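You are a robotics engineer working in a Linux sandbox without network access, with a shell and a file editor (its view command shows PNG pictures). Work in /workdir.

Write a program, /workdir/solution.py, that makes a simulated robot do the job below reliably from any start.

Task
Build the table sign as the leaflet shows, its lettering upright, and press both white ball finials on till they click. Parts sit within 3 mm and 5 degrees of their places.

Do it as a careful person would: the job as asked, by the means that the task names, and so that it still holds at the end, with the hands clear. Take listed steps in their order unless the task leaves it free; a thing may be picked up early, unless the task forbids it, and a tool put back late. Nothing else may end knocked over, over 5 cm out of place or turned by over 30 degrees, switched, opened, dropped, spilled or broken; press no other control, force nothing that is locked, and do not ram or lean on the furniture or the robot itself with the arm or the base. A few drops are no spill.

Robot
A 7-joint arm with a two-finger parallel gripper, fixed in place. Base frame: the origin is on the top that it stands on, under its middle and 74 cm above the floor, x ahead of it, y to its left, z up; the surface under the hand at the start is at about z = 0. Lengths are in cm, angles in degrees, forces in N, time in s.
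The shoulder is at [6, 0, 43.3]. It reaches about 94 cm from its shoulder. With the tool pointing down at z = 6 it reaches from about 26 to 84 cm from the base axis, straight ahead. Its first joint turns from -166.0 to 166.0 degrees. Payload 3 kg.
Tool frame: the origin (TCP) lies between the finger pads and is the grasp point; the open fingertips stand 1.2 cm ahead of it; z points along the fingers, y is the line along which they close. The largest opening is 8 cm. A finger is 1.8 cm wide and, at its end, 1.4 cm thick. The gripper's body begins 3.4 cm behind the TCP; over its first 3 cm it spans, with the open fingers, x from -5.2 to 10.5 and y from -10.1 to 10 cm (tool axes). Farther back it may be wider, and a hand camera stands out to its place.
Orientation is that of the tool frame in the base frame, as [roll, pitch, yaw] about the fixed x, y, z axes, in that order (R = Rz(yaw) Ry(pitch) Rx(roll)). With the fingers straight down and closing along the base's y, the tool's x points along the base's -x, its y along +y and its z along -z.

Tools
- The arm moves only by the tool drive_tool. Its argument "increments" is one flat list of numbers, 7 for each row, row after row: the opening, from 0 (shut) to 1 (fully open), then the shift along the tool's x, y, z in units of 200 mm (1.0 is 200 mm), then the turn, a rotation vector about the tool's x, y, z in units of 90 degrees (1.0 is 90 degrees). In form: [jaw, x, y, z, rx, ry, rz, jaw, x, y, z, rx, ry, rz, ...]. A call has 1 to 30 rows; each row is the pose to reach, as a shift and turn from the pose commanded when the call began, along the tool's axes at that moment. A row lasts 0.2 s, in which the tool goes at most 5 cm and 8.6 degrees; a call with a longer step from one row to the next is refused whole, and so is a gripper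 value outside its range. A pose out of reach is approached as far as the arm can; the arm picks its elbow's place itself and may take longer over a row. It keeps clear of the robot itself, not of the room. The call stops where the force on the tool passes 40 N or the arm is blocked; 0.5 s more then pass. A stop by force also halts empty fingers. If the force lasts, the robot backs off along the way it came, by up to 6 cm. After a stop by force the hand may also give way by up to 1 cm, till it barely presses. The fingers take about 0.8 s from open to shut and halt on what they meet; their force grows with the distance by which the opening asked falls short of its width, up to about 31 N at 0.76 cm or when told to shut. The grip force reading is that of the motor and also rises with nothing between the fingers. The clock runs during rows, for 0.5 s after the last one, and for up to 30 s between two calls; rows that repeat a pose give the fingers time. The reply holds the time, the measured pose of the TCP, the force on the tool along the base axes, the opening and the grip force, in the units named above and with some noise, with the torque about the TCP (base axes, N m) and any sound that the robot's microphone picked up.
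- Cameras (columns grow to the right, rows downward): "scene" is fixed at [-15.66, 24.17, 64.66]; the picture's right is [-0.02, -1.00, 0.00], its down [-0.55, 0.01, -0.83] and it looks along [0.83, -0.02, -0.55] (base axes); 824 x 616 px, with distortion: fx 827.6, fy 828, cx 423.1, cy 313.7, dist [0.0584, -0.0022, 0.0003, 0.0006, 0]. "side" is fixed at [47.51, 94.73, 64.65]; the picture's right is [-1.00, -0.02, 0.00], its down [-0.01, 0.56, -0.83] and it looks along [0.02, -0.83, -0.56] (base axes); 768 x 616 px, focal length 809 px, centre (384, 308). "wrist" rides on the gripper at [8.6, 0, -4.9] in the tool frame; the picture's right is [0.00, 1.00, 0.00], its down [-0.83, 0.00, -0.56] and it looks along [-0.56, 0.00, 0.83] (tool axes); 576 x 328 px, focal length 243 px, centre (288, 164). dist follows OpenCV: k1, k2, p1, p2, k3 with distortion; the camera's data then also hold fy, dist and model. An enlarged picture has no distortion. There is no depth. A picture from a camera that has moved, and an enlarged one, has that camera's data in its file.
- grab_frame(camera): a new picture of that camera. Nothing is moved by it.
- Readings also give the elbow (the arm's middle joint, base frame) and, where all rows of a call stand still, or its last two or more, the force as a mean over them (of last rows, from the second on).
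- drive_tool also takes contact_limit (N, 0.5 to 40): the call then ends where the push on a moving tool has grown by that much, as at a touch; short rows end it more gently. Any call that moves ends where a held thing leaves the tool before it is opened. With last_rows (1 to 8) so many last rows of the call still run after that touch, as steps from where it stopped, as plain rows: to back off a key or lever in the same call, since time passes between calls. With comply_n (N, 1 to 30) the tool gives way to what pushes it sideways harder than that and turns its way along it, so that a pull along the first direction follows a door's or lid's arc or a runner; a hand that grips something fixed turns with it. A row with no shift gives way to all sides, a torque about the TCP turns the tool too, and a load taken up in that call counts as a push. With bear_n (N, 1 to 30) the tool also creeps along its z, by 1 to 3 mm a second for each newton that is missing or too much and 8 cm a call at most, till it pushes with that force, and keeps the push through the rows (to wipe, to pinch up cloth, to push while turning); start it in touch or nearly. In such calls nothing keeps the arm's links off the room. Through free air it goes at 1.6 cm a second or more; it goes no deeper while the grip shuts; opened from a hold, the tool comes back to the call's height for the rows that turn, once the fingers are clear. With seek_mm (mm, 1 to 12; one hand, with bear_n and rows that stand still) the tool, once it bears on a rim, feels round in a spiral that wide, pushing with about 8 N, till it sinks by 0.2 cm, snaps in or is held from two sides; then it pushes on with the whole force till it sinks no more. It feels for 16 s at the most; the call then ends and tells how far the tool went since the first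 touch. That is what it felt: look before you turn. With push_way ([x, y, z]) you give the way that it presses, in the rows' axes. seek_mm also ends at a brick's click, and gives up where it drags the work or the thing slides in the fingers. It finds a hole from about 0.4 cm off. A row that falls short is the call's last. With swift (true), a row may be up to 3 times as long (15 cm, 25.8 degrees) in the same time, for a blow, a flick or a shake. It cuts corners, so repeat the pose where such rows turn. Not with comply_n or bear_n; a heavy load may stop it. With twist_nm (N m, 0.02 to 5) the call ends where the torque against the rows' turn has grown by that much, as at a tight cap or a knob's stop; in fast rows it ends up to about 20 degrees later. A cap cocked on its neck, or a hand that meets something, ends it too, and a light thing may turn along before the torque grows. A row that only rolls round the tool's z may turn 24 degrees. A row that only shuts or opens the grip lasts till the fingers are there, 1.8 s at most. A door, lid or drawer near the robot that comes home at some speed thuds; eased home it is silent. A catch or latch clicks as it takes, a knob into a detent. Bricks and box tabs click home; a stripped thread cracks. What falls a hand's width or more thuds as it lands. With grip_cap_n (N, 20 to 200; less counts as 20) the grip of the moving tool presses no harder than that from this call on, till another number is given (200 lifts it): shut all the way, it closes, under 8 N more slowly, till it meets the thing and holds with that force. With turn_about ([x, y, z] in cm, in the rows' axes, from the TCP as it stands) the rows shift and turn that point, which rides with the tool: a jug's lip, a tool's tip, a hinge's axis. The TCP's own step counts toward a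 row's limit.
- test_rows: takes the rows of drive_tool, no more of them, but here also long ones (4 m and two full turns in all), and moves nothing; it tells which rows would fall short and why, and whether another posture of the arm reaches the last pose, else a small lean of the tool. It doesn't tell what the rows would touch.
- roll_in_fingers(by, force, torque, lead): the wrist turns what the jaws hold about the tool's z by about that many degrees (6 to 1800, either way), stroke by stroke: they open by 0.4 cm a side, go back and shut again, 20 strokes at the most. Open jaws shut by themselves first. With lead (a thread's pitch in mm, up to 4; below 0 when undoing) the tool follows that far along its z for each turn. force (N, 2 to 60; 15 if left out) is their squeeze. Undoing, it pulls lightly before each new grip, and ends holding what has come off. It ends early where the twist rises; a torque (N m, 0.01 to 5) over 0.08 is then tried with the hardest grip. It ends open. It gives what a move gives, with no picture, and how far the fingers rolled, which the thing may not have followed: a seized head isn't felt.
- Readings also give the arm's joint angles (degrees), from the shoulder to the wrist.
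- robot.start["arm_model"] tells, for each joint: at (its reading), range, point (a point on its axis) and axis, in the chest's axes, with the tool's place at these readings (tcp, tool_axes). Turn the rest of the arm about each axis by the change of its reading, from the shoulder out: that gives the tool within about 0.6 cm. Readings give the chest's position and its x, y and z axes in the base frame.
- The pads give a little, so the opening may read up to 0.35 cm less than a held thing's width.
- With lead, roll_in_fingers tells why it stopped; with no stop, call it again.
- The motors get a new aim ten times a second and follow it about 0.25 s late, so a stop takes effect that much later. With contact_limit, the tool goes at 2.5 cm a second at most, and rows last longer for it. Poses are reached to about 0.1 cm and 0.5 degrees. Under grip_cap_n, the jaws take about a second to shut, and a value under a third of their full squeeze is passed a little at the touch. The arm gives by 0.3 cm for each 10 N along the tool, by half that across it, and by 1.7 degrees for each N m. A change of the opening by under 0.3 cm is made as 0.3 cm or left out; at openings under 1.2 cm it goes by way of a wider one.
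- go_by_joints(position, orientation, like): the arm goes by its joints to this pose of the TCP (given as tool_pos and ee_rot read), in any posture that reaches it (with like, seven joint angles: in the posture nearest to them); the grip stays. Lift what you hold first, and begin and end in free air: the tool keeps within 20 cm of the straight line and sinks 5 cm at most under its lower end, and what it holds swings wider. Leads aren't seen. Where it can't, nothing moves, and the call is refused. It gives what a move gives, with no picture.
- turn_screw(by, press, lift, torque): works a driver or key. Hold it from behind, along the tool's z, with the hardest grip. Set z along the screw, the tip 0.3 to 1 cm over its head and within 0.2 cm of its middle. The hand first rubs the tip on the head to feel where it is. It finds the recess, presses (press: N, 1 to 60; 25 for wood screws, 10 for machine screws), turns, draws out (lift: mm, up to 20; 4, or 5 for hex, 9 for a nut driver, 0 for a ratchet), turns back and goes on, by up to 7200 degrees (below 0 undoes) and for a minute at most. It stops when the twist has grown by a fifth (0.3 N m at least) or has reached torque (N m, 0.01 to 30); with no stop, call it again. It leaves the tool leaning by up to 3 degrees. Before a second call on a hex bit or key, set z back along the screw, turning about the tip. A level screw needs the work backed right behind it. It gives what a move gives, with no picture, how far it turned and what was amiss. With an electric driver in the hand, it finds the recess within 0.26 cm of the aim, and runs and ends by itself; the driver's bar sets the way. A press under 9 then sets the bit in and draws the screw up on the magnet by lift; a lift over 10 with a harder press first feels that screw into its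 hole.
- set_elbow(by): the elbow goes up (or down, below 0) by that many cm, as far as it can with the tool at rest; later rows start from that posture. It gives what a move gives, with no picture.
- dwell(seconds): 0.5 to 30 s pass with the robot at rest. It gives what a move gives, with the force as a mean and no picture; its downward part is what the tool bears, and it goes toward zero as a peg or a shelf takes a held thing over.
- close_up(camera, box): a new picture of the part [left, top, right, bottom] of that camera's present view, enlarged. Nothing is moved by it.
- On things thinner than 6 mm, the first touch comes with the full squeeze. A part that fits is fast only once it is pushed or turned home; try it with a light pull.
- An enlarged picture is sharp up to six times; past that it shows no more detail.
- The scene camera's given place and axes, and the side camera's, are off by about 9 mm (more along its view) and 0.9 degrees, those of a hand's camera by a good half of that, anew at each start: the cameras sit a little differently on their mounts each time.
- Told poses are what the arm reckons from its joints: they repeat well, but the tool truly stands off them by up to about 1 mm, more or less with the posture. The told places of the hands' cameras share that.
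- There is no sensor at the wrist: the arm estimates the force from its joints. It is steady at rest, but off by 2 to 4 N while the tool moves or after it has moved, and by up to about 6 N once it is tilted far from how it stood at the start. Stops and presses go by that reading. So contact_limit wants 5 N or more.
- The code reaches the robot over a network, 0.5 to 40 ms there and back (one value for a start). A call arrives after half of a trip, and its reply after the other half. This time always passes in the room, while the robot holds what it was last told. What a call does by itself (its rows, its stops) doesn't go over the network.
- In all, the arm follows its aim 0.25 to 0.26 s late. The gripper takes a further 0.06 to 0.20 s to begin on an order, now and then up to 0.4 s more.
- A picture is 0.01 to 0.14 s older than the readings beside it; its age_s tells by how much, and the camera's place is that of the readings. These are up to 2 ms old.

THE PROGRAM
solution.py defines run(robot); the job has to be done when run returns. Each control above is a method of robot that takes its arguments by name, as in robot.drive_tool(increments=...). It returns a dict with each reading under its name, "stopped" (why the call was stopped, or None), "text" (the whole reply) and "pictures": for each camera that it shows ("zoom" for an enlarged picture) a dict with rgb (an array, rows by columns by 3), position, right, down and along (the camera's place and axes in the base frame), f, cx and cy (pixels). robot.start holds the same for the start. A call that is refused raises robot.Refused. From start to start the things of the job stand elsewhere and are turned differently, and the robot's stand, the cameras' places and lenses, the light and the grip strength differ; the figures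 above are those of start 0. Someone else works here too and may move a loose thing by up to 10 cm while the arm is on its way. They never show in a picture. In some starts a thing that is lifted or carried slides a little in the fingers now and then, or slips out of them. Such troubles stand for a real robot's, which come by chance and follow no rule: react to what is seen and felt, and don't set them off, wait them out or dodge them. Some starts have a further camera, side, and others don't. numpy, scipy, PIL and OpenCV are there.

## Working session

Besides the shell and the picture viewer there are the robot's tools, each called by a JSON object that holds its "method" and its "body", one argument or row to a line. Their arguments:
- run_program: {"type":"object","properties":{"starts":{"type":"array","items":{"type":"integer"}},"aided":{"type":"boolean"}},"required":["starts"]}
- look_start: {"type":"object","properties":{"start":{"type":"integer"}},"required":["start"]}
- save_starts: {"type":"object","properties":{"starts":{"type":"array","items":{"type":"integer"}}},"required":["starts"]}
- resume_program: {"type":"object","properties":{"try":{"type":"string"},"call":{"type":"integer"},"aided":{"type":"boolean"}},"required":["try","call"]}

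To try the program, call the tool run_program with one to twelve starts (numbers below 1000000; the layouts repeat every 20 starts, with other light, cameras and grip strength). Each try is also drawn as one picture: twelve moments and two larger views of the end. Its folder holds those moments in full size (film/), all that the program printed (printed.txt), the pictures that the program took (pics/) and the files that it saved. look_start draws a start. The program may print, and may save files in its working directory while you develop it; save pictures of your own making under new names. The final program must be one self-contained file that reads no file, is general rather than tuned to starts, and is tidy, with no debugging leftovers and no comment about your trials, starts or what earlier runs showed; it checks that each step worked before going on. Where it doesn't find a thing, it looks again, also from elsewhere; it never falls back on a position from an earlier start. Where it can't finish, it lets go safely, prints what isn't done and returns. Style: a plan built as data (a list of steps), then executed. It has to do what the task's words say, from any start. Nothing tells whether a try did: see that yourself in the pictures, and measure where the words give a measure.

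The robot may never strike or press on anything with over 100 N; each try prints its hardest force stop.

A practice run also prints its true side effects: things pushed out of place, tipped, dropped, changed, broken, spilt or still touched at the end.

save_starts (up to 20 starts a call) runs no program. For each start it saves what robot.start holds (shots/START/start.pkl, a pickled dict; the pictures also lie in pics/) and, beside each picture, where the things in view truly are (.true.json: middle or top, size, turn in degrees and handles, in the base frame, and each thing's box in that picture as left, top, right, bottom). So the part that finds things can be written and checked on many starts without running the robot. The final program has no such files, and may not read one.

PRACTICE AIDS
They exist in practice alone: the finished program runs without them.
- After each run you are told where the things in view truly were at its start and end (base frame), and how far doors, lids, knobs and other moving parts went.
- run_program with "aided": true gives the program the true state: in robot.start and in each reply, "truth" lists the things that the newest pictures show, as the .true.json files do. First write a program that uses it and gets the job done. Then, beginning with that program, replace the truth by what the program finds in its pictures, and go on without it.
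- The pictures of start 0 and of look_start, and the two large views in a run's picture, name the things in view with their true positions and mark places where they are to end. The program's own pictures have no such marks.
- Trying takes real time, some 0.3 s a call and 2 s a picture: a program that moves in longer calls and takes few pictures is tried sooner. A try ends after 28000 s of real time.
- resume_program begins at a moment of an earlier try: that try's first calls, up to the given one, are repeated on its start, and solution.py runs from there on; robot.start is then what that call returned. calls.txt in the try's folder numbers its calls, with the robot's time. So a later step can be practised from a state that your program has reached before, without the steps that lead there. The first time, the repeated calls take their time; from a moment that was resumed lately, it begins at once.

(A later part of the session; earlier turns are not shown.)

```bash
cd /workdir; cat src/h_space.py src/i_scout.py
```

```text
# ---------------------------------------------------------------- finding room for the arm

HOVER = 6.0


def upright_tool(position, yaw, tilt=0.0):
    """Fingers down, the camera toward yaw; a tilt swings the fingers toward the camera's side."""
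    return flat(*position, yaw) @ pose(turn=(180, 0, 0)) @ pose(turn=(0, tilt, 0))


def between(stops, step):
    """Postures from the first stop through all others, at most step degrees apart."""
    stops = np.array(stops, float)
    return np.vstack([np.linspace(a, b, int(np.abs(b - a).max() / step) + 2)[1:] for a, b in zip(stops, stops[1:])])


def balls_of(part):
    """A held part as balls in the tool frame."""
    points = part.shape.points[::max(1, len(part.shape.points) // 60)]
    return np.c_[carry(part.frame, points), np.full(len(points), 0.3)]


class Space:
    """Knows what stands where, and how much room a posture leaves."""

    MARGIN = 17.0

    def __init__(self, arm):
        self.arm = arm
        self.parts = [Part("plinth", PLINTH, np.eye(4)), Part("mast", MAST, np.eye(4))]
        self.sites = []
        self.random, self.setbacks = np.random.default_rng(0), 0

    def standing(self):
        return [part for part in self.parts if not part.held]

    def fence(self):
        """The arm stays near the robot and the places of the job: walls may stand beyond."""
        ring = lathe([(self.MARGIN, 0)])[:, :2]
        sites = np.vstack([self.arm.base[:2] + 0.7 * ring, *self.sites])
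        return ConvexHull((sites[:, None] + ring).reshape(-1, 2)).equations

    def widen(self):
        """Takes in the places where parts now lie, a little more of them after each setback."""
        middle = np.mean(self.sites, axis=0)
        points = [(part.home if part.held else part.frame)[:2, 3] for part in self.parts if part.name in KINDS]
        self.sites += [point + (6 - 2 * self.setbacks) * unit(middle - point) for point in points]

    def room(self, joints, opening, target=None, load=None):
        """The least gap in each posture. The fingers may touch the target."""
        tools, points, axes = self.arm.chain(joints)
        balls = hand_balls(opening) if load is None else np.vstack([hand_balls(opening), balls_of(load)])
        centres = np.einsum("nij,bj->nbi", tools[:, :3, :3], balls[:, :3]) + tools[:, None, :3, 3]
        forearm = [(0, 0), (0.25, 0), (0.5, 0), (0, 6), (0.2, 5)]
        links = [points[:, 4] + share * (points[:, 3] - points[:, 4]) + bow * axes[:, 5] for share, bow in forearm]
        links.append(tools[:, :3, 3] - 22 * tools[:, :3, 2])
        centres = np.concatenate([centres, np.stack(links, axis=1)], axis=1)
        radii = np.r_[balls[:, 3], np.full(len(links), 7.0)]
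        bulky = np.r_[(balls[:, 2] < -4) & (balls[:, 3] > 1), np.ones(len(links), bool)]
        fence = self.fence()
        gaps = np.minimum(centres[..., 2], -(centres[..., :2] @ fence[:, :2].T + fence[:, 2]).max(-1)) - radii
        if target is not None:
            gaps[:, ~bulky] = np.inf
        for part in self.standing():
            local = carry(inverse(part.frame), centres)
            near = (norm(local - part.shape.middle) - radii < part.shape.radius + 4) & (bulky | (part is not target))
            gaps[near] = np.minimum(gaps[near], part.shape.distance(local[near]) - (near * radii)[near])
        return gaps.min(1)

    def descent(self, tool):
        """The poses on the way down to a low pose."""
        above = raised(tool, HOVER)
        return [*self.arm.lifts(above, above[2, 3] + 14)[1::-1], above, tool]

    def chance(self, count):
        """Small random costs after setbacks, so that a way that failed is not chosen again and again."""
        return self.random.uniform(0, 3 * self.setbacks, count)

    def costs(self, tools, opening, target=None):
        """A cost for each way of doing something, given as a short run of tool poses. After setbacks, tighter ones count."""
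        total, joints = np.zeros(len(tools)), None
        for poses in np.swapaxes(tools, 0, 1):
            joints, miss = self.arm.solve(poses, joints)
            cost = self.arm.strain(joints, miss)
            fine = cost < 1000
            gap = self.room(joints[fine], opening, target) if fine.any() else np.zeros(0)
            cost[fine] += 8 * np.maximum(1 - gap / 3, 0) ** 2 + np.where(gap < 0.25 - 0.07 * self.setbacks, 500, 0)
            total = np.maximum(total, cost)
        return total + self.chance(len(total))

    def hidden(self, cameras, point, target=None):
        """From which of the camera poses other things hide the point."""
        others = [part for part in self.standing() if part is not target]
        return blocked(point, np.array(cameras)[:, :3, 3], others)

    def ascent(self, joints, tool, height):
        """Postures that take the tool up to the height."""
        lifts = self.arm.lifts(tool, height)
        return [joints, *(self.arm.solve(lifts, joints)[0] if lifts else ())]

    def chord(self, one, two):
        """Postures between two others that keep the tool on a straight line."""
        joints = np.linspace(one, two, 5)
        tools = self.arm.chain(joints)[0]
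        tools[:, :3, 3] = np.linspace(tools[0, :3, 3], tools[-1, :3, 3], 5)
        return list(self.arm.solve(tools, joints)[0][1:-1])

    def route(self, start, tool, goal, opening, load):
        """Postures that lead from start over everything in between, and those that then lead down to the goal."""
        end, _ = self.arm.solve([goal])
        hang = 1.5 if load is None else max(1.5, tool[2, 3] - lowest(load.at(tool), load.shape.corners))
        near = norm(goal[:2, 3] - tool[:2, 3]) < 4 and np.abs(end[0] - start).max() < 60
        best = None
        for level, straight in itertools.product(([0] if near else []) + [20, 25, 30, 36], (False, True)):
            out, back = self.ascent(start, tool, level + hang), self.ascent(end[0], goal, level + hang)
            stops = out + (self.chord(out[-1], back[-1]) if straight else [])
            gaps = self.room(np.vstack([start, between(stops + back[::-1], 2)]), opening, load=load)
            lack = min(2.5, gaps[0] - 0.3, gaps[-1] - 0.3) - gaps.min()
            if best is None or lack < best[0]:
                best = lack, gaps.min(), (stops + back[-1:], back[-1:] + back[::-1])
            if lack <= 0:
                break
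        debug("route level", level, "lack %.1f gap %.1f" % best[:2], end.round().tolist())  # DEBUG
        return best[2] if best[0] <= 0 or best[1] >= 0.5 else None


def thinned(path):
    """Keeps as few poses of a dense path as the rows allow, closer together at both ends."""
    lengths = [max(norm(m[:3, 3]) / 3.6, norm(turn_of(m)) / 6.8) for m in map(lambda a, b: inverse(a) @ b, path, path[1:])]
    marks = np.r_[0, np.cumsum(lengths) + 1e-6 * np.arange(1, len(path))]
    count = int(np.ceil(marks[-1])) + 2
    speeds = np.minimum(1, 0.4 * np.minimum(np.arange(1, count + 1), np.arange(count, 0, -1)))
    poses = []
    for index in np.interp(np.cumsum(speeds) / speeds.sum() * marks[-1], marks, np.arange(len(path))):
        k = min(int(index), len(path) - 2)
        move = inverse(path[k]) @ path[k + 1]
        poses.append(path[k] @ pose(move[:3, 3] * (index - k), turn_of(move) * (index - k)))
    return poses


# ---------------------------------------------------------------- getting about and looking

SURVEY_HEIGHT, SIDE_VIEW_HEIGHT = 42.0, 34.0
FEASIBLE = 100.0
"""Costs below this are within the arm's reach and keep clear of everything."""


def on_table(shift, turn):
    """The spread of a thing that stands level at a known height."""
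    return shift, shift, 0.02, 0.01, 0.01, turn


class Scout:
    """Moves the arm about in free air, and finds and measures things."""

    def __init__(self, robot):
        self.hand, self.arm = Hand(robot), Arm(robot.start)
        self.eyes, self.space = Eyes(robot, self.hand), Space(self.arm)
        self.space.sites.append(self.hand.tool[:2, 3])
        self.bearing = heading(self.hand.tool[:3, 3] - self.arm.base)
        self.overviews, self.missing = [], []

    def named(self, name):
        return [part for part in self.space.parts if part.name == name]

    def load(self):
        return next((part for part in self.space.parts if part.held), None)

    def sign(self):
        return self.named("foot") + [part for part in self.space.parts if part.mounted]

    def lose(self, part):
        """Notes that a part has to be looked for, near where it was last thought to be."""
        part.frame, part.held, part.mounted = part.at(self.hand.tool), False, False
        self.space.parts.remove(part)
        self.missing.append(part)

    def check_grip(self):
        part = self.load()
        if part and self.hand.opening < BOARD_THICKNESS / 2:
            self.lose(part)
            raise Trouble(f"the {part.name} is not in the fingers")

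    def rise(self, height):
        for frame in self.arm.lifts(self.hand.aim, height):
            self.hand.go(frame)
        self.hand.rest()

    def follow(self, stops):
        """Drives the tool along the way that postures give it. Tells whether it got to the end."""
        return self.hand.drive(thinned([self.hand.aim, *self.arm.chain(between(stops, 1))[0]]))

    def swing(self, stops):
        """Goes through postures by the joints. Tells whether the arm got to the last one."""
        postures = between(stops, 30)
        return all(map(self.hand.swing, self.arm.chain(postures)[0], postures))

    def unfold(self):
        """Brings the elbow on top, which the planned postures count on.

        An arm that is hooked round the stand's mast backs off it, and gets past it by standing up straight.
        """
        hand = self.hand
        self.rise(SURVEY_HEIGHT)
        home = self.vantage(self.bearing, 38)
        end = self.arm.solve([home])[0][0]
        if hand.swing(home, end):
            return
        if MAST.distance(hand.aim[:3, 3]) < 20:
            hand.go(shifted(hand.aim, (MAST.middle + (-10, 20, 0) - hand.aim[:3, 3]) * (1, 1, 0)))
        turn, lean, twist = hand.joints[:3]
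        tall = [(*upper, 0, 20, 0) for upper in ((turn, lean, twist, 45), (turn, -5, twist, 15), (end[0], -5, 0, 15))]
        if not self.swing([hand.joints, *tall, end]):
            raise Trouble("the arm cannot get its elbow on top")

    def strays(self, joints):
        return np.abs(self.hand.joints - joints).max() > 35

    def arrived(self, there):
        """Lets the arm come to rest after a move, and checks that it met nothing and lost nothing."""
        stopped = self.hand.stopped
        self.hand.rest()
        self.check_grip()
        if stopped and "force" in stopped:
            raise Trouble("the arm met something on its way")
        return there

    def travel(self, goal):
        """Goes to the goal through free air: by the joints where the arm would not keep to the planned posture."""
        hand = self.hand
        by_joints = self.strays(self.arm.solve([hand.aim])[0][0])
        for tried in range(3):
            route = self.space.route(hand.joints, hand.aim, goal, hand.opening, self.load())
            if route:
                across, down = route
                by_joints and debug("BY JOINTS", hand.joints.round(), across[-1].round())  # DEBUG
                there = self.swing(across) if by_joints else self.follow(across)
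                if self.arrived(there) and not self.strays(across[-1]) and self.arrived(self.follow(down)):
                    hand.go(goal)
                    return hand.rest()
            if tried < 2 and (by_joints or not route):
                self.unfold()
            by_joints = True
        raise Trouble("there is no free way for the arm")

    def visit(self, goal):
        """Goes to a pose that is only one of several to look from. Tells whether the arm got there."""
        try:
            self.travel(goal)
        except Trouble:
            return False
        return True

    def pictures(self, part, *spots, slack=0.7):
        """Enlarged pictures of some spots on a part, or of all of it."""
        frame = part.at(self.hand.tool)
        TAG[0] = part.name + ("-held" if part.held else "")  # DEBUG
        views = [self.eyes.close(carry(frame, spot), slack) for spot in spots or [part.shape.corners]]
        return [view for view in views if view]

    def compare(self, parts, views, spread, search=True):
        others = [part for part in self.space.parts if part not in parts] + fingers(self.hand.opening)
        match = fit(parts, views, spread, others, (0, 0, 0.4) if parts[0].held else parts[0].middle(), search)
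        search and debug("fit", [p.name for p in parts], "held" * parts[0].held, "q %.2f" % match.quality, np.round((match.change @ parts[0].frame - parts[0].frame)[:3, 3], 2), np.round(turn_of(match.change), 1), "->", show((self.hand.tool if parts[0].held else np.eye(4)) @ match.change @ parts[0].frame), "n%d L%d" % (match.count, len(LOG)))  # DEBUG
        return match

    def measure(self, parts, views, spread, least=0.6):
        """Moves the parts to where the views show them. Tells whether they do show them."""
        match = self.compare(parts, views, spread)
        if match.quality >= least:
            for part in parts:
                part.frame = match.change @ part.frame
        return match.quality >= least

    def calibrate(self):
        """Learns how the wrist camera sits, from its view of the fingers."""
        hand, eyes = self.hand, self.eyes
        hand.set_opening(MAX_OPENING)
        eyes.mount = np.eye(4)
        views = [view for finger in fingers(hand.opening) for view in self.pictures(finger, finger.shape.solids[0], slack=0.5)]
        match = fit(fingers(hand.opening, FINGER_LINES), views, (0.6, 0.4, 0.6, 0.5, 0.5, 0.5), (), eyes.seat[:3, 3])
        debug("mount q", match.quality)  # DEBUG
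        eyes.mount = inverse(match.change)
        return match.quality > 0.8

    def vantage(self, bearing, radius, turn=0, tilt=10):
        """A high pose from which the wrist camera looks outward over the table."""
        bearing = np.clip(bearing, -112, 112)
        outward = flat(0, 0, 0, bearing)[:3, 0]
        self.space.sites.append((self.arm.base + (radius - 4) * outward)[:2])
        return upright_tool(self.arm.base + radius * outward + UP * SURVEY_HEIGHT, bearing + 180 + turn, tilt)

    def overhead(self, point, turn=0):
        """A high pose from which the wrist camera looks down at a point."""
        way = point[:2] - self.arm.base[:2]
        return self.vantage(heading(way), np.clip(norm(way) - 4, 30, 64), turn, 22)

    def tour(self, near=None):
        """Moves from one vantage to the next and yields the view from each."""
        def stops():
            if near is not None:
                yield from (self.overhead(near, turn) for turn in (0, 80, -80))
            yield from (self.vantage(self.bearing + aside, 38, -aside / 2) for aside in (0, -28, 28))
            for part in self.named("rack") + self.named("easel") + self.named("foot"):
                yield from (self.overhead(part.middle(), turn) for turn in (70, -70))
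            yield from (self.vantage(self.bearing + aside, 34) for aside in (-60, 60, -100, 100))

        for goal in stops():
            if self.space.costs([[goal]], self.hand.opening)[0] < FEASIBLE and self.visit(goal):
                TAG[0] = "wide"  # DEBUG
                yield self.eyes.whole()

    def around(self, point, take):
        """Aims the camera at a point from three sides, and returns the views that take gives there."""
        yaws, tilts = np.array(list(itertools.product(range(0, 360, 20), (-6, 6, 20)))).T
        tools = []
        for yaw, tilt in zip(yaws, tilts):
            camera = upright_tool((0, 0, 0), yaw, tilt) @ self.eyes.seat
            eye = point + camera[:3, 2] * (SIDE_VIEW_HEIGHT - point[2]) / camera[2, 2]
            tools.append(upright_tool(eye - camera[:3, 3], yaw, tilt))
        costs = self.space.costs([[tool] for tool in tools], self.hand.opening) + tilts / 3
        costs += 40 * self.space.hidden([tool @ self.eyes.seat for tool in tools], point)
        views = []
        while len(views) < 3 and costs.min() < FEASIBLE:
            best = costs.argmin()
            if self.visit(tools[best]):
                TAG[0] = "around"  # DEBUG
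                views.append(take())
                costs += 30 * np.maximum(1 - np.abs(wrap(yaws - yaws[best])) / 110, 0)
            costs[best] = np.inf
        return views

    def spots(self, name, view, least, moved=()):
        """The likeliest places of a thing in a view, leaving out those where something else is known to be."""
        others = [part for part in self.space.standing() if part not in moved]
        found = spot(PATTERNS[name], [view], self.arm.base, 92)
        for frame, score in itertools.islice(found, 8):
            top = carry(frame, UP[None] * PATTERNS[name].outlines[0][0])
            if score > least and not any(part.hides(view.eye, top, 0)[0] for part in others):
                debug("spot", name, show(frame), round(score, 2))  # DEBUG
                yield frame

    def sightings(self, name, view, least):
        """Yields what looks like a thing in the view from where the hand stands, and also in an enlarged picture."""
        for frame in itertools.islice(self.spots(name, view, 0.62 if name == "finial" else 0.45), 3):
            parts = [Part(label, shape, frame @ place) for label, shape, place in GROUPS[name]]
            points = np.vstack([carry(part.frame, part.shape.corners) for part in parts])
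            if view.shows(view.project(points)).mean() > 0.6:
                views = [self.eyes.close(points, 1.5)]
                if self.measure(parts, views, on_table(0.4, 0.01 if name == "finial" else 2.5), least):
                    yield parts, views

    def recognise(self, name, view):
        """Takes note of one more thing of a kind, if the view shows one."""
        for parts, views in self.sightings(name, view, 0.7):
            self.space.parts += parts
            self.space.sites.append(parts[0].middle()[:2])
            for post in parts[1:] if name == "rack" else ():
                self.check_groove(post, views)
            return True
        return False

    def check_groove(self, post, views):
        """Turns the post round if the views fit that better. Tells whether it did."""
        ways = [post.frame, post.frame @ flat(0, 0, 0, 180)]
        qualities = []
        for post.frame in ways:
            qualities.append(self.compare([post], views, on_table(0.1, 0.5)).quality)
        turned = qualities[1] > qualities[0]
        post.frame = ways[int(turned)]
        return turned

    def find_leaflets(self, views):
        for frame, _ in itertools.islice(spot(PATTERNS["leaflet"], views, self.arm.base, 115), 4):
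            leaflet = Part("leaflet", LEAFLET, frame)
            match = self.compare([leaflet], views, on_table(1.2, 2))
            leaflet.frame = match.change @ frame
            new = all(norm((leaflet.frame - other.frame)[:2, 3]) > 20 for other in self.named("leaflet"))
            if new and match.quality >= 0.55 and match.count > 30:
                self.space.parts.append(leaflet)

    def survey(self):
        """Finds the foot, both stands with what they hold, and the leaflets."""
        scene = self.eyes.whole("scene")
        sight = scene.eye - scene.frame[:3, 2] * scene.eye[2] / scene.frame[2, 2]
        foot = next(self.spots("foot", scene, 0.58), pose(sight))
        self.bearing = heading(foot[:3, 3] - self.arm.base)
        self.unfold()
        self.overviews, unseen = [], ["fingers"]
        for view in self.tour():
            if not self.overviews:
                if not self.calibrate():
                    continue
                view = self.eyes.whole()
            self.overviews.append(view)
            unseen = [name for name in ("foot", "rack", "easel") if not (self.named(name) or self.recognise(name, view))]
            if len(self.overviews) >= 3 and not unseen:
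                self.find_leaflets(self.overviews)
                if self.named("leaflet") or len(self.overviews) > 6:
                    return
        raise Trouble(f"the {' and the '.join(unseen or ['leaflet'])} could not be seen")

    def find_finials(self):
        for view in itertools.chain([self.eyes.whole()], self.tour()):
            self.overviews.append(view)
            while len(self.named("finial")) < 2 and self.recognise("finial", view):
                pass
            if len(self.named("finial")) == 2:
                return
        raise Trouble("not both finials could be seen")

    def find_sign(self):
        """Finds the foot, with all that it carries, after it was moved."""
        sign = self.sign()
        old = [part.frame for part in sign]
        for view in self.tour(sign[0].middle()):
            for frame in itertools.islice(self.spots("foot", view, 0.4, sign), 2):
                if frame[:3, 0] @ old[0][:3, 0] < 0:
                    frame = frame @ flat(0, 0, 0, 180)
                for part, was in zip(sign, old):
                    part.frame = frame @ inverse(old[0]) @ was
                if self.measure(sign, self.pictures(sign[0], slack=2), on_table(0.4, 2.5), 0.7):
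                    return self.space.sites.append(frame[:2, 3])
                for part, was in zip(sign, old):
                    part.frame = was
        raise Trouble("the foot could not be found again")

    def table_tint(self):
        """The tint of the table, from where it shows close round the foot and the stands."""
        steps = np.arange(-10, 11, 2.0)
        points = np.vstack([carry(self.named(name)[0].frame, box(steps, steps, [0])) for name in ("foot", "rack", "easel")])
        tints = [view.tint_at(points[None])[0][~blocked(view.eye, points, self.space.standing())] for view in self.overviews]
        return np.nanmedian(np.concatenate(tints))

    def leads(self, part, likely):
        """Yields sets of guesses at the pose of a missing part, each set about one place: the likely poses first."""
        near = part.middle()
        yield from ([frame] for frame in likely if norm((carry(frame, part.shape.middle) - near)[:2]) < 5)
        if part.name == "finial":
            for view in self.tour(near):
                middles = [parts[0].middle() for parts, _ in self.sightings("finial", view, 0.45)]
                yield from map(ball_guesses, middles)
        else:
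            for aside in (np.zeros(3), *lathe([(18, 0)])[::6]):
                middle = near * (1, 1, 0) + aside + 3 * UP
                views = self.around(middle, self.eyes.whole)
                if len(views) > 1 and part.name == "post":
                    yield from itertools.starmap(post_guesses, fallen_posts(views, middle))
                elif len(views) > 1:
                    yield from ([frame] for frame in fallen_boards(views, middle, self.table_tint()))

    def register(self, part, views):
        """Takes out each view's small error of aim, so that all show the part where it is thought to be."""
        for view in views:
            change = self.compare([part], [view], on_table(0.3, 0.01)).change
            view.centre = view.centre + view.project(carry(change, part.middle())) - view.project(part.middle())

    def examine(self, part, guesses):
        """Looks at a place from three sides, and gives the part the pose that explains most of the edges there."""
        def rate(guess, spread, search):
            match = self.compare([guess], views, spread, search)
            guess.frame = match.change @ guess.frame
            return (match.quality - 0.45) * match.count, match.quality

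        guesses = [Part(part.name, part.shape, frame) for frame in guesses]
        points = np.vstack([carry(guess.frame, part.shape.corners) for guess in guesses])
        views = self.around(guesses[0].middle(), lambda: self.eyes.close(points, 1.5))
        if part.name == "finial":
            self.register(guesses[0], views)
            guesses.sort(key=lambda guess: rate(guess, (0.06, 0.06, 0.06, 6, 6, 6), False))
        else:
            guesses.sort(key=lambda guess: rate(guess, (1, 1, 1, 5, 5, 8), True))
        ratings = {}
        for guess in guesses[-3:]:
            self.register(guess, views)
            ratings[guess] = rate(guess, (0.05, 0.05, 0.05, 3, 3, 3), True)
        best = max(ratings, key=ratings.get)
        debug("EXAMINED", part.name, "q %.2f" % ratings[best][1], best.middle().round(2), "lean %.0f" % lean_of(best.frame), [(round(lean_of(g.frame)), round(r[0])) for g, r in ratings.items()], truth(part.name))  # DEBUG
        found = ratings[best][1] >= (0.55 if part.name == "board" else 0.7)
        if found:
            part.frame = by_lettering(best.frame, views, self.space.standing()) if part.name == "board" else best.frame
        return found
```

```bash
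cd /workdir; cat src/j_build.py src/z_debug.py
```

```text
# ---------------------------------------------------------------- taking and putting down

Kind = namedtuple("Kind", "shape opening handle yaws host seats tip entry push")
"""How a part is handled: the fingers' opening round it; the point where they take it, and from which sides;
what takes it, and its places there; its leading point; how far above its place that meets the host; the last push."""

KINDS = {
    "post": Kind(POST, 4.2, (0, 0, 12.1), range(0, 360, 90), "foot",
                 [flat(SOCKET_X, 0, FOOT_TOP - TENON), flat(-SOCKET_X, 0, FOOT_TOP - TENON, 180)], (0, 0, 0), TENON, 12),
    "board": Kind(BOARD, 2.5, (0, 0, 4.3), (0, 180), "foot",
                  [flat(0, 0, FOOT_TOP + BOARD_REST, yaw) for yaw in (0, 180)], (0, 0, -2), 11.0, 8),
    "finial": Kind(BALL, 3.6, (0, 0, BALL_MIDDLE), range(0, 360, 15), "post",
                   [flat(PEG_X, 0, POST_TOP, yaw) for yaw in range(0, 360, 30)], (0, 0, 0), 1.0, 30),
}

FINGERTIPS = box((-0.9, 0.9), (-3.5, 3.5), (1.2,))


def clear_of(floor, tool):
    """The tool's pose, raised as far as the fingertips need to stay off a surface at that height."""
    return raised(tool, max(0.0, floor + 0.25 - lowest(tool, FINGERTIPS)))


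def has_fallen(part):
    return lean_of(part.frame) > 15


def slant_of(tool):
    return 180 - lean_of(tool)


def grips_on(part):
    """The tool's poses that close the fingers on a part along a level line, each with what it costs to hold it so.

    A finial is taken alike however it lies, and also a little askew, which helps in tight places.
    A fallen post may be taken anywhere along its shaft.
    """
    kind, frame = KINDS[part.name], part.frame
    handles, skews = [(kind.handle, 0)], [(np.eye(4), 0)]
    if part.name == "finial":
        frame = pose(part.middle() - kind.handle)
        skews += [(skew, 5) for way in (-1, 1) for skew in (pose((0.35 * way, 0, 0)), pose(turn=(5 * way, 0, 0)))]
    if part.name == "post" and has_fallen(part):
        handles += [(kind.handle - UP * lower, lower) for lower in (2, 4, 6, 8)]
    floor = max(0.0, lowest(part.frame, part.shape.corners) - 0.1)
    for (handle, cost), (skew, more), yaw, tilt in itertools.product(handles, skews, kind.yaws, range(-180, 180, 10)):
        tool = frame @ upright_tool(handle, yaw, tilt) @ skew
        if slant_of(tool) < 52 and (abs(tool[2, 1]) < 0.2 or part.name == "board"):
            tool = clear_of(floor, tool)
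            off = carry(inverse(tool) @ frame, handle)
            if abs(off[0]) < 0.55 and off[2] < 0.8:
                yield tool, cost + more + slant_of(tool) ** 2 / 120


class Handler(Scout):
    """Takes loose parts, puts them down, and finds them again."""

    def ways_to_take(self, part, space):
        """The feasible grips on a part, each after its cost and the part."""
        ways = list(grips_on(part))
        if not ways:
            return []
        tools, costs = zip(*ways)
        costs += space.costs(list(map(space.descent, tools)), KINDS[part.name].opening, part)
        costs += 30 * space.hidden([raised(tool, HOVER) @ self.eyes.seat for tool in tools], part.middle(), part)
        return [(cost, part, inverse(part.frame) @ tool) for cost, tool in zip(costs, tools) if cost < FEASIBLE]

    def see_loose(self, part):
        """Measures a part from just above it."""
        standing_post = part.name == "post" and not has_fallen(part)
        views = self.pictures(part, POST.corners, POST_HEAD) if standing_post else self.pictures(part)
        spread = (0.2, 0.2, 0.05, 0.5, 0.5, 1) if has_fallen(part) else on_table(0.25, 0.01 if part.name == "finial" else 1)
        seen = self.measure([part], views, spread, 0.6 if standing_post else 0.45)
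        turned = seen and standing_post and self.check_groove(part, views[1:])
        part.home = part.frame
        if not seen:
            self.lose(part)
            raise Trouble(f"the {part.name} is not where it was seen")
        if turned:
            raise Trouble("the post's groove faces the other way")

    def see_held(self, part):
        """Measures how a part sits in the fingers, and looks more widely if it has slid in them."""
        self.check_grip()
        if part.name == "post":
            spots, play = (POST.solids[0], POST.solids[1], POST_HEAD), np.array((0.4, 0.03, 0.4, 0.2, 4, 0.3))
        elif part.name == "board":
            near = np.sign(carry(inverse(part.frame), self.eyes.seat[:3, 3])[0])
            spots, play = BOARD_EDGE * (near, 1, 1), np.array((0.4, 0.03, 0.4, 0.2, 4, 0.3))
        else:
            spots, play = (), np.array((0.2, 0.03, 0.2, 0.2, 1, 0.01))

        def look(slack, spread):
            match = self.compare([part], self.pictures(part, *spots, slack=slack), spread)
            part.frame = match.change @ part.frame
            return match.quality, part.frame

        looks = [look(0.4, play)]
        if looks[0][0] < 0.72:
            look(2, play * (3, 1, 3, 1, 2, 1))
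            looks.append(look(0.4, play))
        quality, part.frame = max(looks, key=lambda found: found[0])
        debug("TRUTH", truth(part.name))  # DEBUG
        if quality < 0.55:
            raise Trouble(f"the {part.name} is not seen in the fingers")

    def take(self, part, grip):
        hand = self.hand
        hand.set_opening(KINDS[part.name].opening)
        self.travel(raised(part.frame @ grip, HOVER))
        self.see_loose(part)
        goal = part.frame @ grip
        hand.go(raised(goal, HOVER - 2))
        if not hand.feel(goal):
            raise Trouble(f"the fingers met something on the way to the {part.name}")
        hand.rest()
        hand.go(goal)
        hand.set_opening(0)
        error = inverse(hand.tool) @ goal
        held = pose(error[:3, 3], turn_of(error) * (0, 1, 0)) @ inverse(grip)
        part.frame, part.held = shifted(held, carry(held, part.shape.middle) * (0, -1, 0)), True
        self.check_grip()
        if not hand.go(raised(hand.aim, 5), 1.0):
            self.check_grip()
            raise Trouble(f"the {part.name} does not come up")
        hand.rest()
        self.see_held(part)
        if norm((part.frame @ grip)[:3, 3]) > 1.3:
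            raise Trouble(f"the {part.name} has slid far in the fingers")

    def let_go(self, opening):
        self.hand.set_opening(opening)
        self.hand.go(raised(self.hand.aim, HOVER), 1.5)
        self.hand.rest()

    def put_down(self, part, place):
        """Lowers the held part till it bears at a place, and lets go. How it then rests is yet to be seen."""
        tool = clear_of(0.2, place @ inverse(part.frame))
        self.travel(raised(tool, HOVER))
        self.hand.feel(raised(tool, -0.25), 0.3)
        part.home = place
        self.lose(part)
        self.let_go(KINDS[part.name].opening)

    def foreseen(self):
        """The space as it will be when the posts and the board stand in the foot."""
        space, foot = copy.copy(self.space), self.named("foot")[0].frame
        space.parts = [part for part in space.parts if part.name not in ("post", "board")]
        space.parts += [Part(name, KINDS[name].shape, foot @ seat) for name in ("post", "board") for seat in KINDS[name].seats]
        return space

    def free_spot(self, part):
        """A point on the bare table, well within reach and away from everything but the part."""
        ways = list(itertools.product(range(32, 66, 3), self.bearing + np.arange(-60, 61, 4)))
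        points = np.array([self.arm.base + flat(0, 0, 0, bearing)[:3, 0] * radius for radius, bearing in ways])
        fence = self.space.fence()
        gaps = [other.shape.distance(carry(inverse(other.frame), points + 2 * UP))
                for other in self.space.standing() + self.foreseen().standing() if other is not part]
        gaps = np.min([*gaps, -(points[:, :2] @ fence[:, :2].T + fence[:, 2]).max(1)], axis=0)
        patches = points[:, None] + lathe([(radius, 0) for radius in (2, 5, 8, 11)])
        table = self.table_tint()
        bare = np.max([(np.abs(view.tint_at(patches) - table) < 0.2).mean(1) for view in self.overviews], axis=0)
        merit = 2 * np.minimum(gaps, 16) + 60 * bare - np.abs(norm(points - self.arm.base) - 50) / 4
        merit += self.space.chance(len(points)) - norm(points - part.middle()) / 10
        debug("free spot", points[merit.argmax()].round(), gaps[merit.argmax()], bare[merit.argmax()])  # DEBUG
        return points[merit.argmax()]

    def way_aside(self, part):
        """The grip on a part, and the tool's pose at a free spot, that leave it as upright as the hand can.

        A post that cannot be stood up from where it lies is laid down at the spot.
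        """
        point, ways = self.free_spot(part), []
        slants = range(-90, 91, 10) if has_fallen(part) else range(-20, 21, 10)
        tools = [upright_tool(point, yaw, tilt) for yaw in range(0, 360, 30) for tilt in slants]

        @functools.lru_cache(None)
        def costs_at(height):
            runs = [[raised(tool, height + HOVER), raised(tool, height)] for tool in tools]
            return self.space.costs(runs, KINDS[part.name].opening, part)

        for cost, _, grip in self.ways_to_take(part, self.space):
            leans = np.array([lean_of(tool @ inverse(grip)) for tool in tools])
            if part.name == "post":
                costs = np.select([leans < 5, np.abs(leans - 90) < 5], [costs_at(round(grip[2, 3])), costs_at(1.7) + 90], np.inf)
            else:
                costs = costs_at(1.7) + leans
            ways.append((cost + costs.min(), grip, tools[costs.argmin()]))
        cost, grip, tool = min(ways, key=lambda way: way[0], default=(np.inf, None, None))
        if cost > 3 * FEASIBLE:
            raise Trouble(f"the hand has no room to move the {part.name}")
        debug("set aside", round(cost), "pick slant", round(180 - lean_of(part.frame @ grip)), "handle %.1f" % grip[2, 3], "put slant", round(180 - lean_of(tool)), "lean", round(lean_of(part.frame)), "->", round(lean_of(tool @ inverse(grip))))  # DEBUG
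        return grip, tool

    def set_aside(self, part):
        grip, tool = self.way_aside(part)
        self.take(part, grip)
        place = tool @ part.frame
        place = levelled(place) if lean_of(place) < 15 else place
        centring = (tool[:3, 3] - carry(place, part.shape.middle)) * (1, 1, 0)
        self.put_down(part, shifted(place, centring - UP * lowest(place, part.shape.corners)))
        self.find_missing()

    def places(self, name):
        """The free places for a kind of part: the host and the pose on it."""
        kind = KINDS[name]
        taken = [part.frame[:3, 3] for part in self.named(name) if part.mounted]
        hosts = [host for host in self.named(kind.host) if host in self.sign()]
        return [(host, seat) for host in hosts for seat in kind.seats
                if all(norm((host.frame @ seat)[:3, 3] - point) > 3 for point in taken)]

    def in_place(self, part):
        """Whether a part sits at a place that is free. A finial counts from when it is on its peg."""
        offsets = [inverse(host.frame @ seat) @ part.frame for host, seat in self.places(part.name)]
        if part.name == "finial":
            return any(norm(offset[:3, 3]) < 0.7 for offset in offsets)
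        return any(norm(carry(offset, part.shape.middle) - part.shape.middle) < 0.3 and norm(turn_of(offset)) < 5
                   for offset in offsets)

    def find_missing(self):
        """Finds each part that was moved, was put down or has slipped from the fingers."""
        while self.missing:
            part = self.missing[0]
            self.hand.set_opening(MAX_OPENING if part.name == "board" else KINDS[part.name].opening)
            seats = {tuple((host.frame @ seat)[:2, 3].round()): host.frame @ seat for host, seat in self.places(part.name)}
            likely = list(seats.values()) + ([] if part.name == "finial" else [part.home])
            if not any(self.examine(part, guesses) for guesses in self.leads(part, likely)):
                raise Trouble(f"the {part.name} could not be found again")
            if part.name == "finial" and lean_of(part.frame) < 25:
                part.frame = flat(*part.middle()[:2], part.frame[2, 3] if part.frame[2, 3] > 1 else 0)
            part.mounted = self.in_place(part)
            self.space.parts.append(self.missing.pop(0))

    def recover(self):
        """After a setback: puts back what the hand holds, and looks for what has gone astray."""
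        self.rise(self.hand.tool[2, 3] + 3)
        self.space.widen()
        if self.load():
            self.put_down(self.load(), self.load().home)
        self.find_missing()
        self.space.widen()

    def withdraw(self):
        """Sets down whatever the hand still holds, right where it is, and takes the hand away."""
        if self.load():
            self.hand.feel(raised(self.hand.aim, 1.5 - self.hand.aim[2, 3]))
            self.let_go(KINDS[self.load().name].opening)
        self.rise(SIDE_VIEW_HEIGHT)


# ---------------------------------------------------------------- building

class Builder(Handler):
    """Mounts the parts."""

    def make_room(self):
        """Moves each finial aside that the hand could hardly get at once the sign stands."""
        for ball in self.named("finial"):
            now, later = (min((way[0] for way in self.ways_to_take(ball, space)), default=FEASIBLE)
                          for space in (self.space, self.foreseen()))
            debug("room for ball", show(ball.frame), now, later)  # DEBUG
            if later > max(15, now + 5):
                self.set_aside(ball)

    def place_costs(self, name, grips):
        """For each free place and each grip, what it costs to mount the part there."""
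        kind, places = KINDS[name], self.places(name)
        costs = []
        for host, group in itertools.groupby(places, key=lambda place: place[0]):
            tools = [host.frame @ seat @ grip for _, seat in group for grip in grips]
            costs.append(self.space.costs([[raised(tool, kind.entry + 3), tool] for tool in tools], kind.opening, host))
        return places, np.concatenate(costs).reshape(len(places), -1)

    def best_grip(self, parts):
        """The part and the grip on it that suit both the taking and the mounting best."""
        ways = sorted((way for part in parts for way in self.ways_to_take(part, self.space)), key=lambda way: way[0])[:60]
        if ways:
            costs = self.place_costs(parts[0].name, [grip for _, _, grip in ways])[1].min(0) + [way[0] for way in ways]
            debug("best grip", parts[0].name, round(costs.min(), 1), show(ways[costs.argmin()][2]))  # DEBUG
            if costs.min() < 2 * FEASIBLE:
                return ways[costs.argmin()][1:]
        raise Trouble(f"the hand has no room to take and mount the {parts[0].name}")

    def see_sign(self, spread):
        sign = self.sign()
        seen = self.measure(sign, self.pictures(sign[0]), spread)
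        debug("TRUTH", truth("foot"))  # DEBUG
        return seen

    def bring(self, part):
        """Carries the held part to high above a free place, and returns that."""
        for _ in range(3):
            places, costs = self.place_costs(part.name, [inverse(part.frame)])
            if costs.min() > FEASIBLE:
                raise Trouble(f"the hand has no room to mount the {part.name}")
            host, seat = places[costs.argmin()]
            place = host.frame @ seat
            self.travel(raised(place, 20 - lowest(place, part.shape.corners)) @ inverse(part.frame))
            self.see_held(part)
            if self.see_sign(on_table(0.5, 1.5)):
                return host, seat
            self.find_sign()
        raise Trouble("the foot is not where it was seen")

    def line_up(self, part, host, seat):
        """Takes the held part to just short of its host, and measures both from there."""
        hand = self.hand
        free = hand.feel(raised(host.frame @ seat, KINDS[part.name].entry + 1.3) @ inverse(part.frame))
        if not free:
            hand.go(raised(hand.aim, 1.5))
        hand.rest()
        self.see_held(part)
        if not self.see_sign(on_table(0.2, 0.5)):
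            raise Trouble("the foot is not where it was seen")
        if host.mounted and not self.measure([host], self.pictures(host, POST_HEAD, slack=0.4), on_table(0.15, 0.5)):
            raise Trouble("the peg is not seen")

    def lower(self, part, place, height, step, limit):
        """Lowers the held part without turning it, steering its leading point to the height above its place."""
        hand, tip = self.hand, KINDS[part.name].tip
        hand.aim = hand.tool
        way = carry(raised(place, height), tip) - carry(part.at(hand.tool), tip)
        free = hand.feel(shifted(hand.aim, way), step, limit)
        self.check_grip()
        debug("lower to", height, "free", free, "left", np.round(carry(part.at(hand.tool), tip) - carry(place, tip), 2), np.round(turn_of(inverse(place) @ part.at(hand.tool)), 1))  # DEBUG
        return free

    def insert(self, part, place):
        """Lowers the held part by feel and pushes it home. Tells whether it went in; if not, it is lifted off."""
        hand, kind = self.hand, KINDS[part.name]
        hand.go(raised(place, kind.entry + 1.0) @ inverse(part.frame))
        hand.rest()
        for height in (kind.entry + 0.6, kind.entry + 0.25, *np.arange(kind.entry - 0.5, 0.6, -1.5), -0.8):
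            if not self.lower(part, place, height, 0.15 if abs(height - kind.entry) < 1 else 0.3, 8):
                break
        left = (part.at(hand.tool) - place)[2, 3]
        if left < 0.7:
            self.lower(part, place, left - 1.5, 0.1, kind.push)
        else:
            hand.go(raised(hand.aim, 0.5))
        return left < 0.7

    def mount(self, part):
        kind = KINDS[part.name]
        host, seat = self.bring(part)
        for aside in ((0, 0), (0, 0), (0.07, 0), (-0.07, 0), (0, 0.07), (0, -0.07)):
            self.line_up(part, host, seat)
            if self.insert(part, host.frame @ seat @ flat(*aside)):
                break
        else:
            raise Trouble(f"the {part.name} does not go in")
        part.frame, part.held = host.frame @ seat, False
        self.let_go(kind.opening)
        seen = self.measure([part], self.pictures(part), (0.2, 0.2, 0.05, 0.01, 0.01, 0.5))
        debug("TRUTH", truth(part.name))  # DEBUG
        part.mounted = seen and self.in_place(part)
        if not part.mounted:
            self.lose(part)
            raise Trouble(f"the {part.name} is not seen in its place")

    def add(self, name, count):
        """Mounts parts of a kind till there are so many on the sign, standing up first any that has fallen."""
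        for _ in range(10):
            loose = [part for part in self.named(name) if not part.mounted]
            if len(self.named(name)) - len(loose) >= count:
                return
            fallen = [part for part in loose if has_fallen(part) and name != "board"]
            if fallen:
                self.set_aside(fallen[0])
            else:
                self.take(*self.best_grip(loose))
                self.mount(self.load())
        raise Trouble(f"the {name} does not stay upright")

    def click_home(self, count):
        """Unless so many finials have clicked, presses on those on the pegs with the shut fingertips."""
        hand = self.hand
        for ball in [part for part in self.named("finial") if part.mounted]:
            if hand.clicks >= count:
                return
            top = carry(ball.frame, UP * BALL_TOP)
            tools = [upright_tool(top, yaw, tilt) @ pose(-1.2 * UP) for yaw in range(0, 360, 30) for tilt in (-10, 0, 10)]
            costs = self.space.costs([[raised(tool, HOVER), tool] for tool in tools], 0, ball)
            tool = tools[np.argmin(costs + [slant_of(tool) for tool in tools])]
            hand.set_opening(0)
            self.travel(raised(tool, HOVER))
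            hand.feel(raised(tool, -1.5), 0.2, KINDS["finial"].push)
            self.let_go(KINDS["finial"].opening)
        if hand.clicks < count:
            raise Trouble("no click was heard")

    def inspect(self):
        """Looks at the whole sign from three sides."""
        sign = self.sign()
        points = np.vstack([carry(part.frame, part.shape.corners) for part in sign])
        views = self.around(points.mean(0), lambda: self.eyes.close(points, 1))
        if not all(self.compare([part], views, (0.15, 0.15, 0.15, 1, 1, 1)).quality > 0.5 for part in sign):
            raise Trouble("not all parts are seen in their places")


# ---------------------------------------------------------------- the plan

Step = namedtuple("Step", "goal action arguments", defaults=[()])

PLAN = [
    Step("find the foot, the posts and the board", Builder.survey),
    Step("find the finials", Builder.find_finials),
    Step("keep the finials within reach", Builder.make_room),
    Step("stand the first post in the foot", Builder.add, ("post", 1)),
    Step("stand the second post in the foot", Builder.add, ("post", 2)),
    Step("slide the board down the grooves", Builder.add, ("board", 1)),
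    Step("put the first finial on", Builder.add, ("finial", 1)),
    Step("have the first finial click home", Builder.click_home, (1,)),
    Step("put the second finial on", Builder.add, ("finial", 2)),
    Step("have the second finial click home", Builder.click_home, (2,)),
    Step("check the finished sign", Builder.inspect),
]
ATTEMPTS = 10


def carry_out(builder, step, failures):
    """Tries a step, and after a setback again. Tells whether it worked."""
    for attempt in range(ATTEMPTS):
        builder.space.setbacks = min(attempt, 5)
        try:
            if attempt:
                builder.recover()
            step.action(builder, *step.arguments)
            return True
        except failures as trouble:
            print(f"Setback while trying to {step.goal}: {trouble}.")
            debug("TROUBLE", trouble, truth("", "scene"), truth("", "wrist"))  # DEBUG
    return False


def run(robot):
    start_debug(robot)  # DEBUG
    builder, undone = Builder(robot), list(PLAN)
    try:
        while undone and carry_out(builder, undone[0], (Trouble, robot.Refused)):
            undone.pop(0)
            debug("=====", undone[0].goal if undone else "end", truth("", "scene"))  # DEBUG
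    finally:
        builder.withdraw()
        print("Not done: " + "; ".join(step.goal for step in undone) + "." if undone else "The sign is built.")
    save_log()  # DEBUG
LOG = []
def debug(*a):
    with open("debug.txt", "a") as f: print(*a, file=f)
def logged(view):
    LOG.append(dict(picture=view.picture, camera=view.camera, tool=view.tool, frame=view.frame, opening=view.opening, tag=TAG[0]))
    return view
TAG = [""]
def save_log():
    import pickle
    pickle.dump(LOG, open("log.pkl", "wb"))
ROBOT = []
def start_debug(robot):
    ROBOT.append(robot)
def truth(name, cam="wrist"):
    robot = ROBOT[0]
    if "truth" not in robot.start: return ""
    name = dict(board="chalk").get(name, name)
    return [(t["name"].split()[-1][-5:], t["centre"], t["yaw"], t["tilt"]) for t in robot.grab_frame(camera=cam)["truth"] if name in t["name"] and "letter" not in t["name"]]
def show(f): return np.round(f[:3, 3], 2).tolist(), np.round(turn_of(f), 1).tolist()
```

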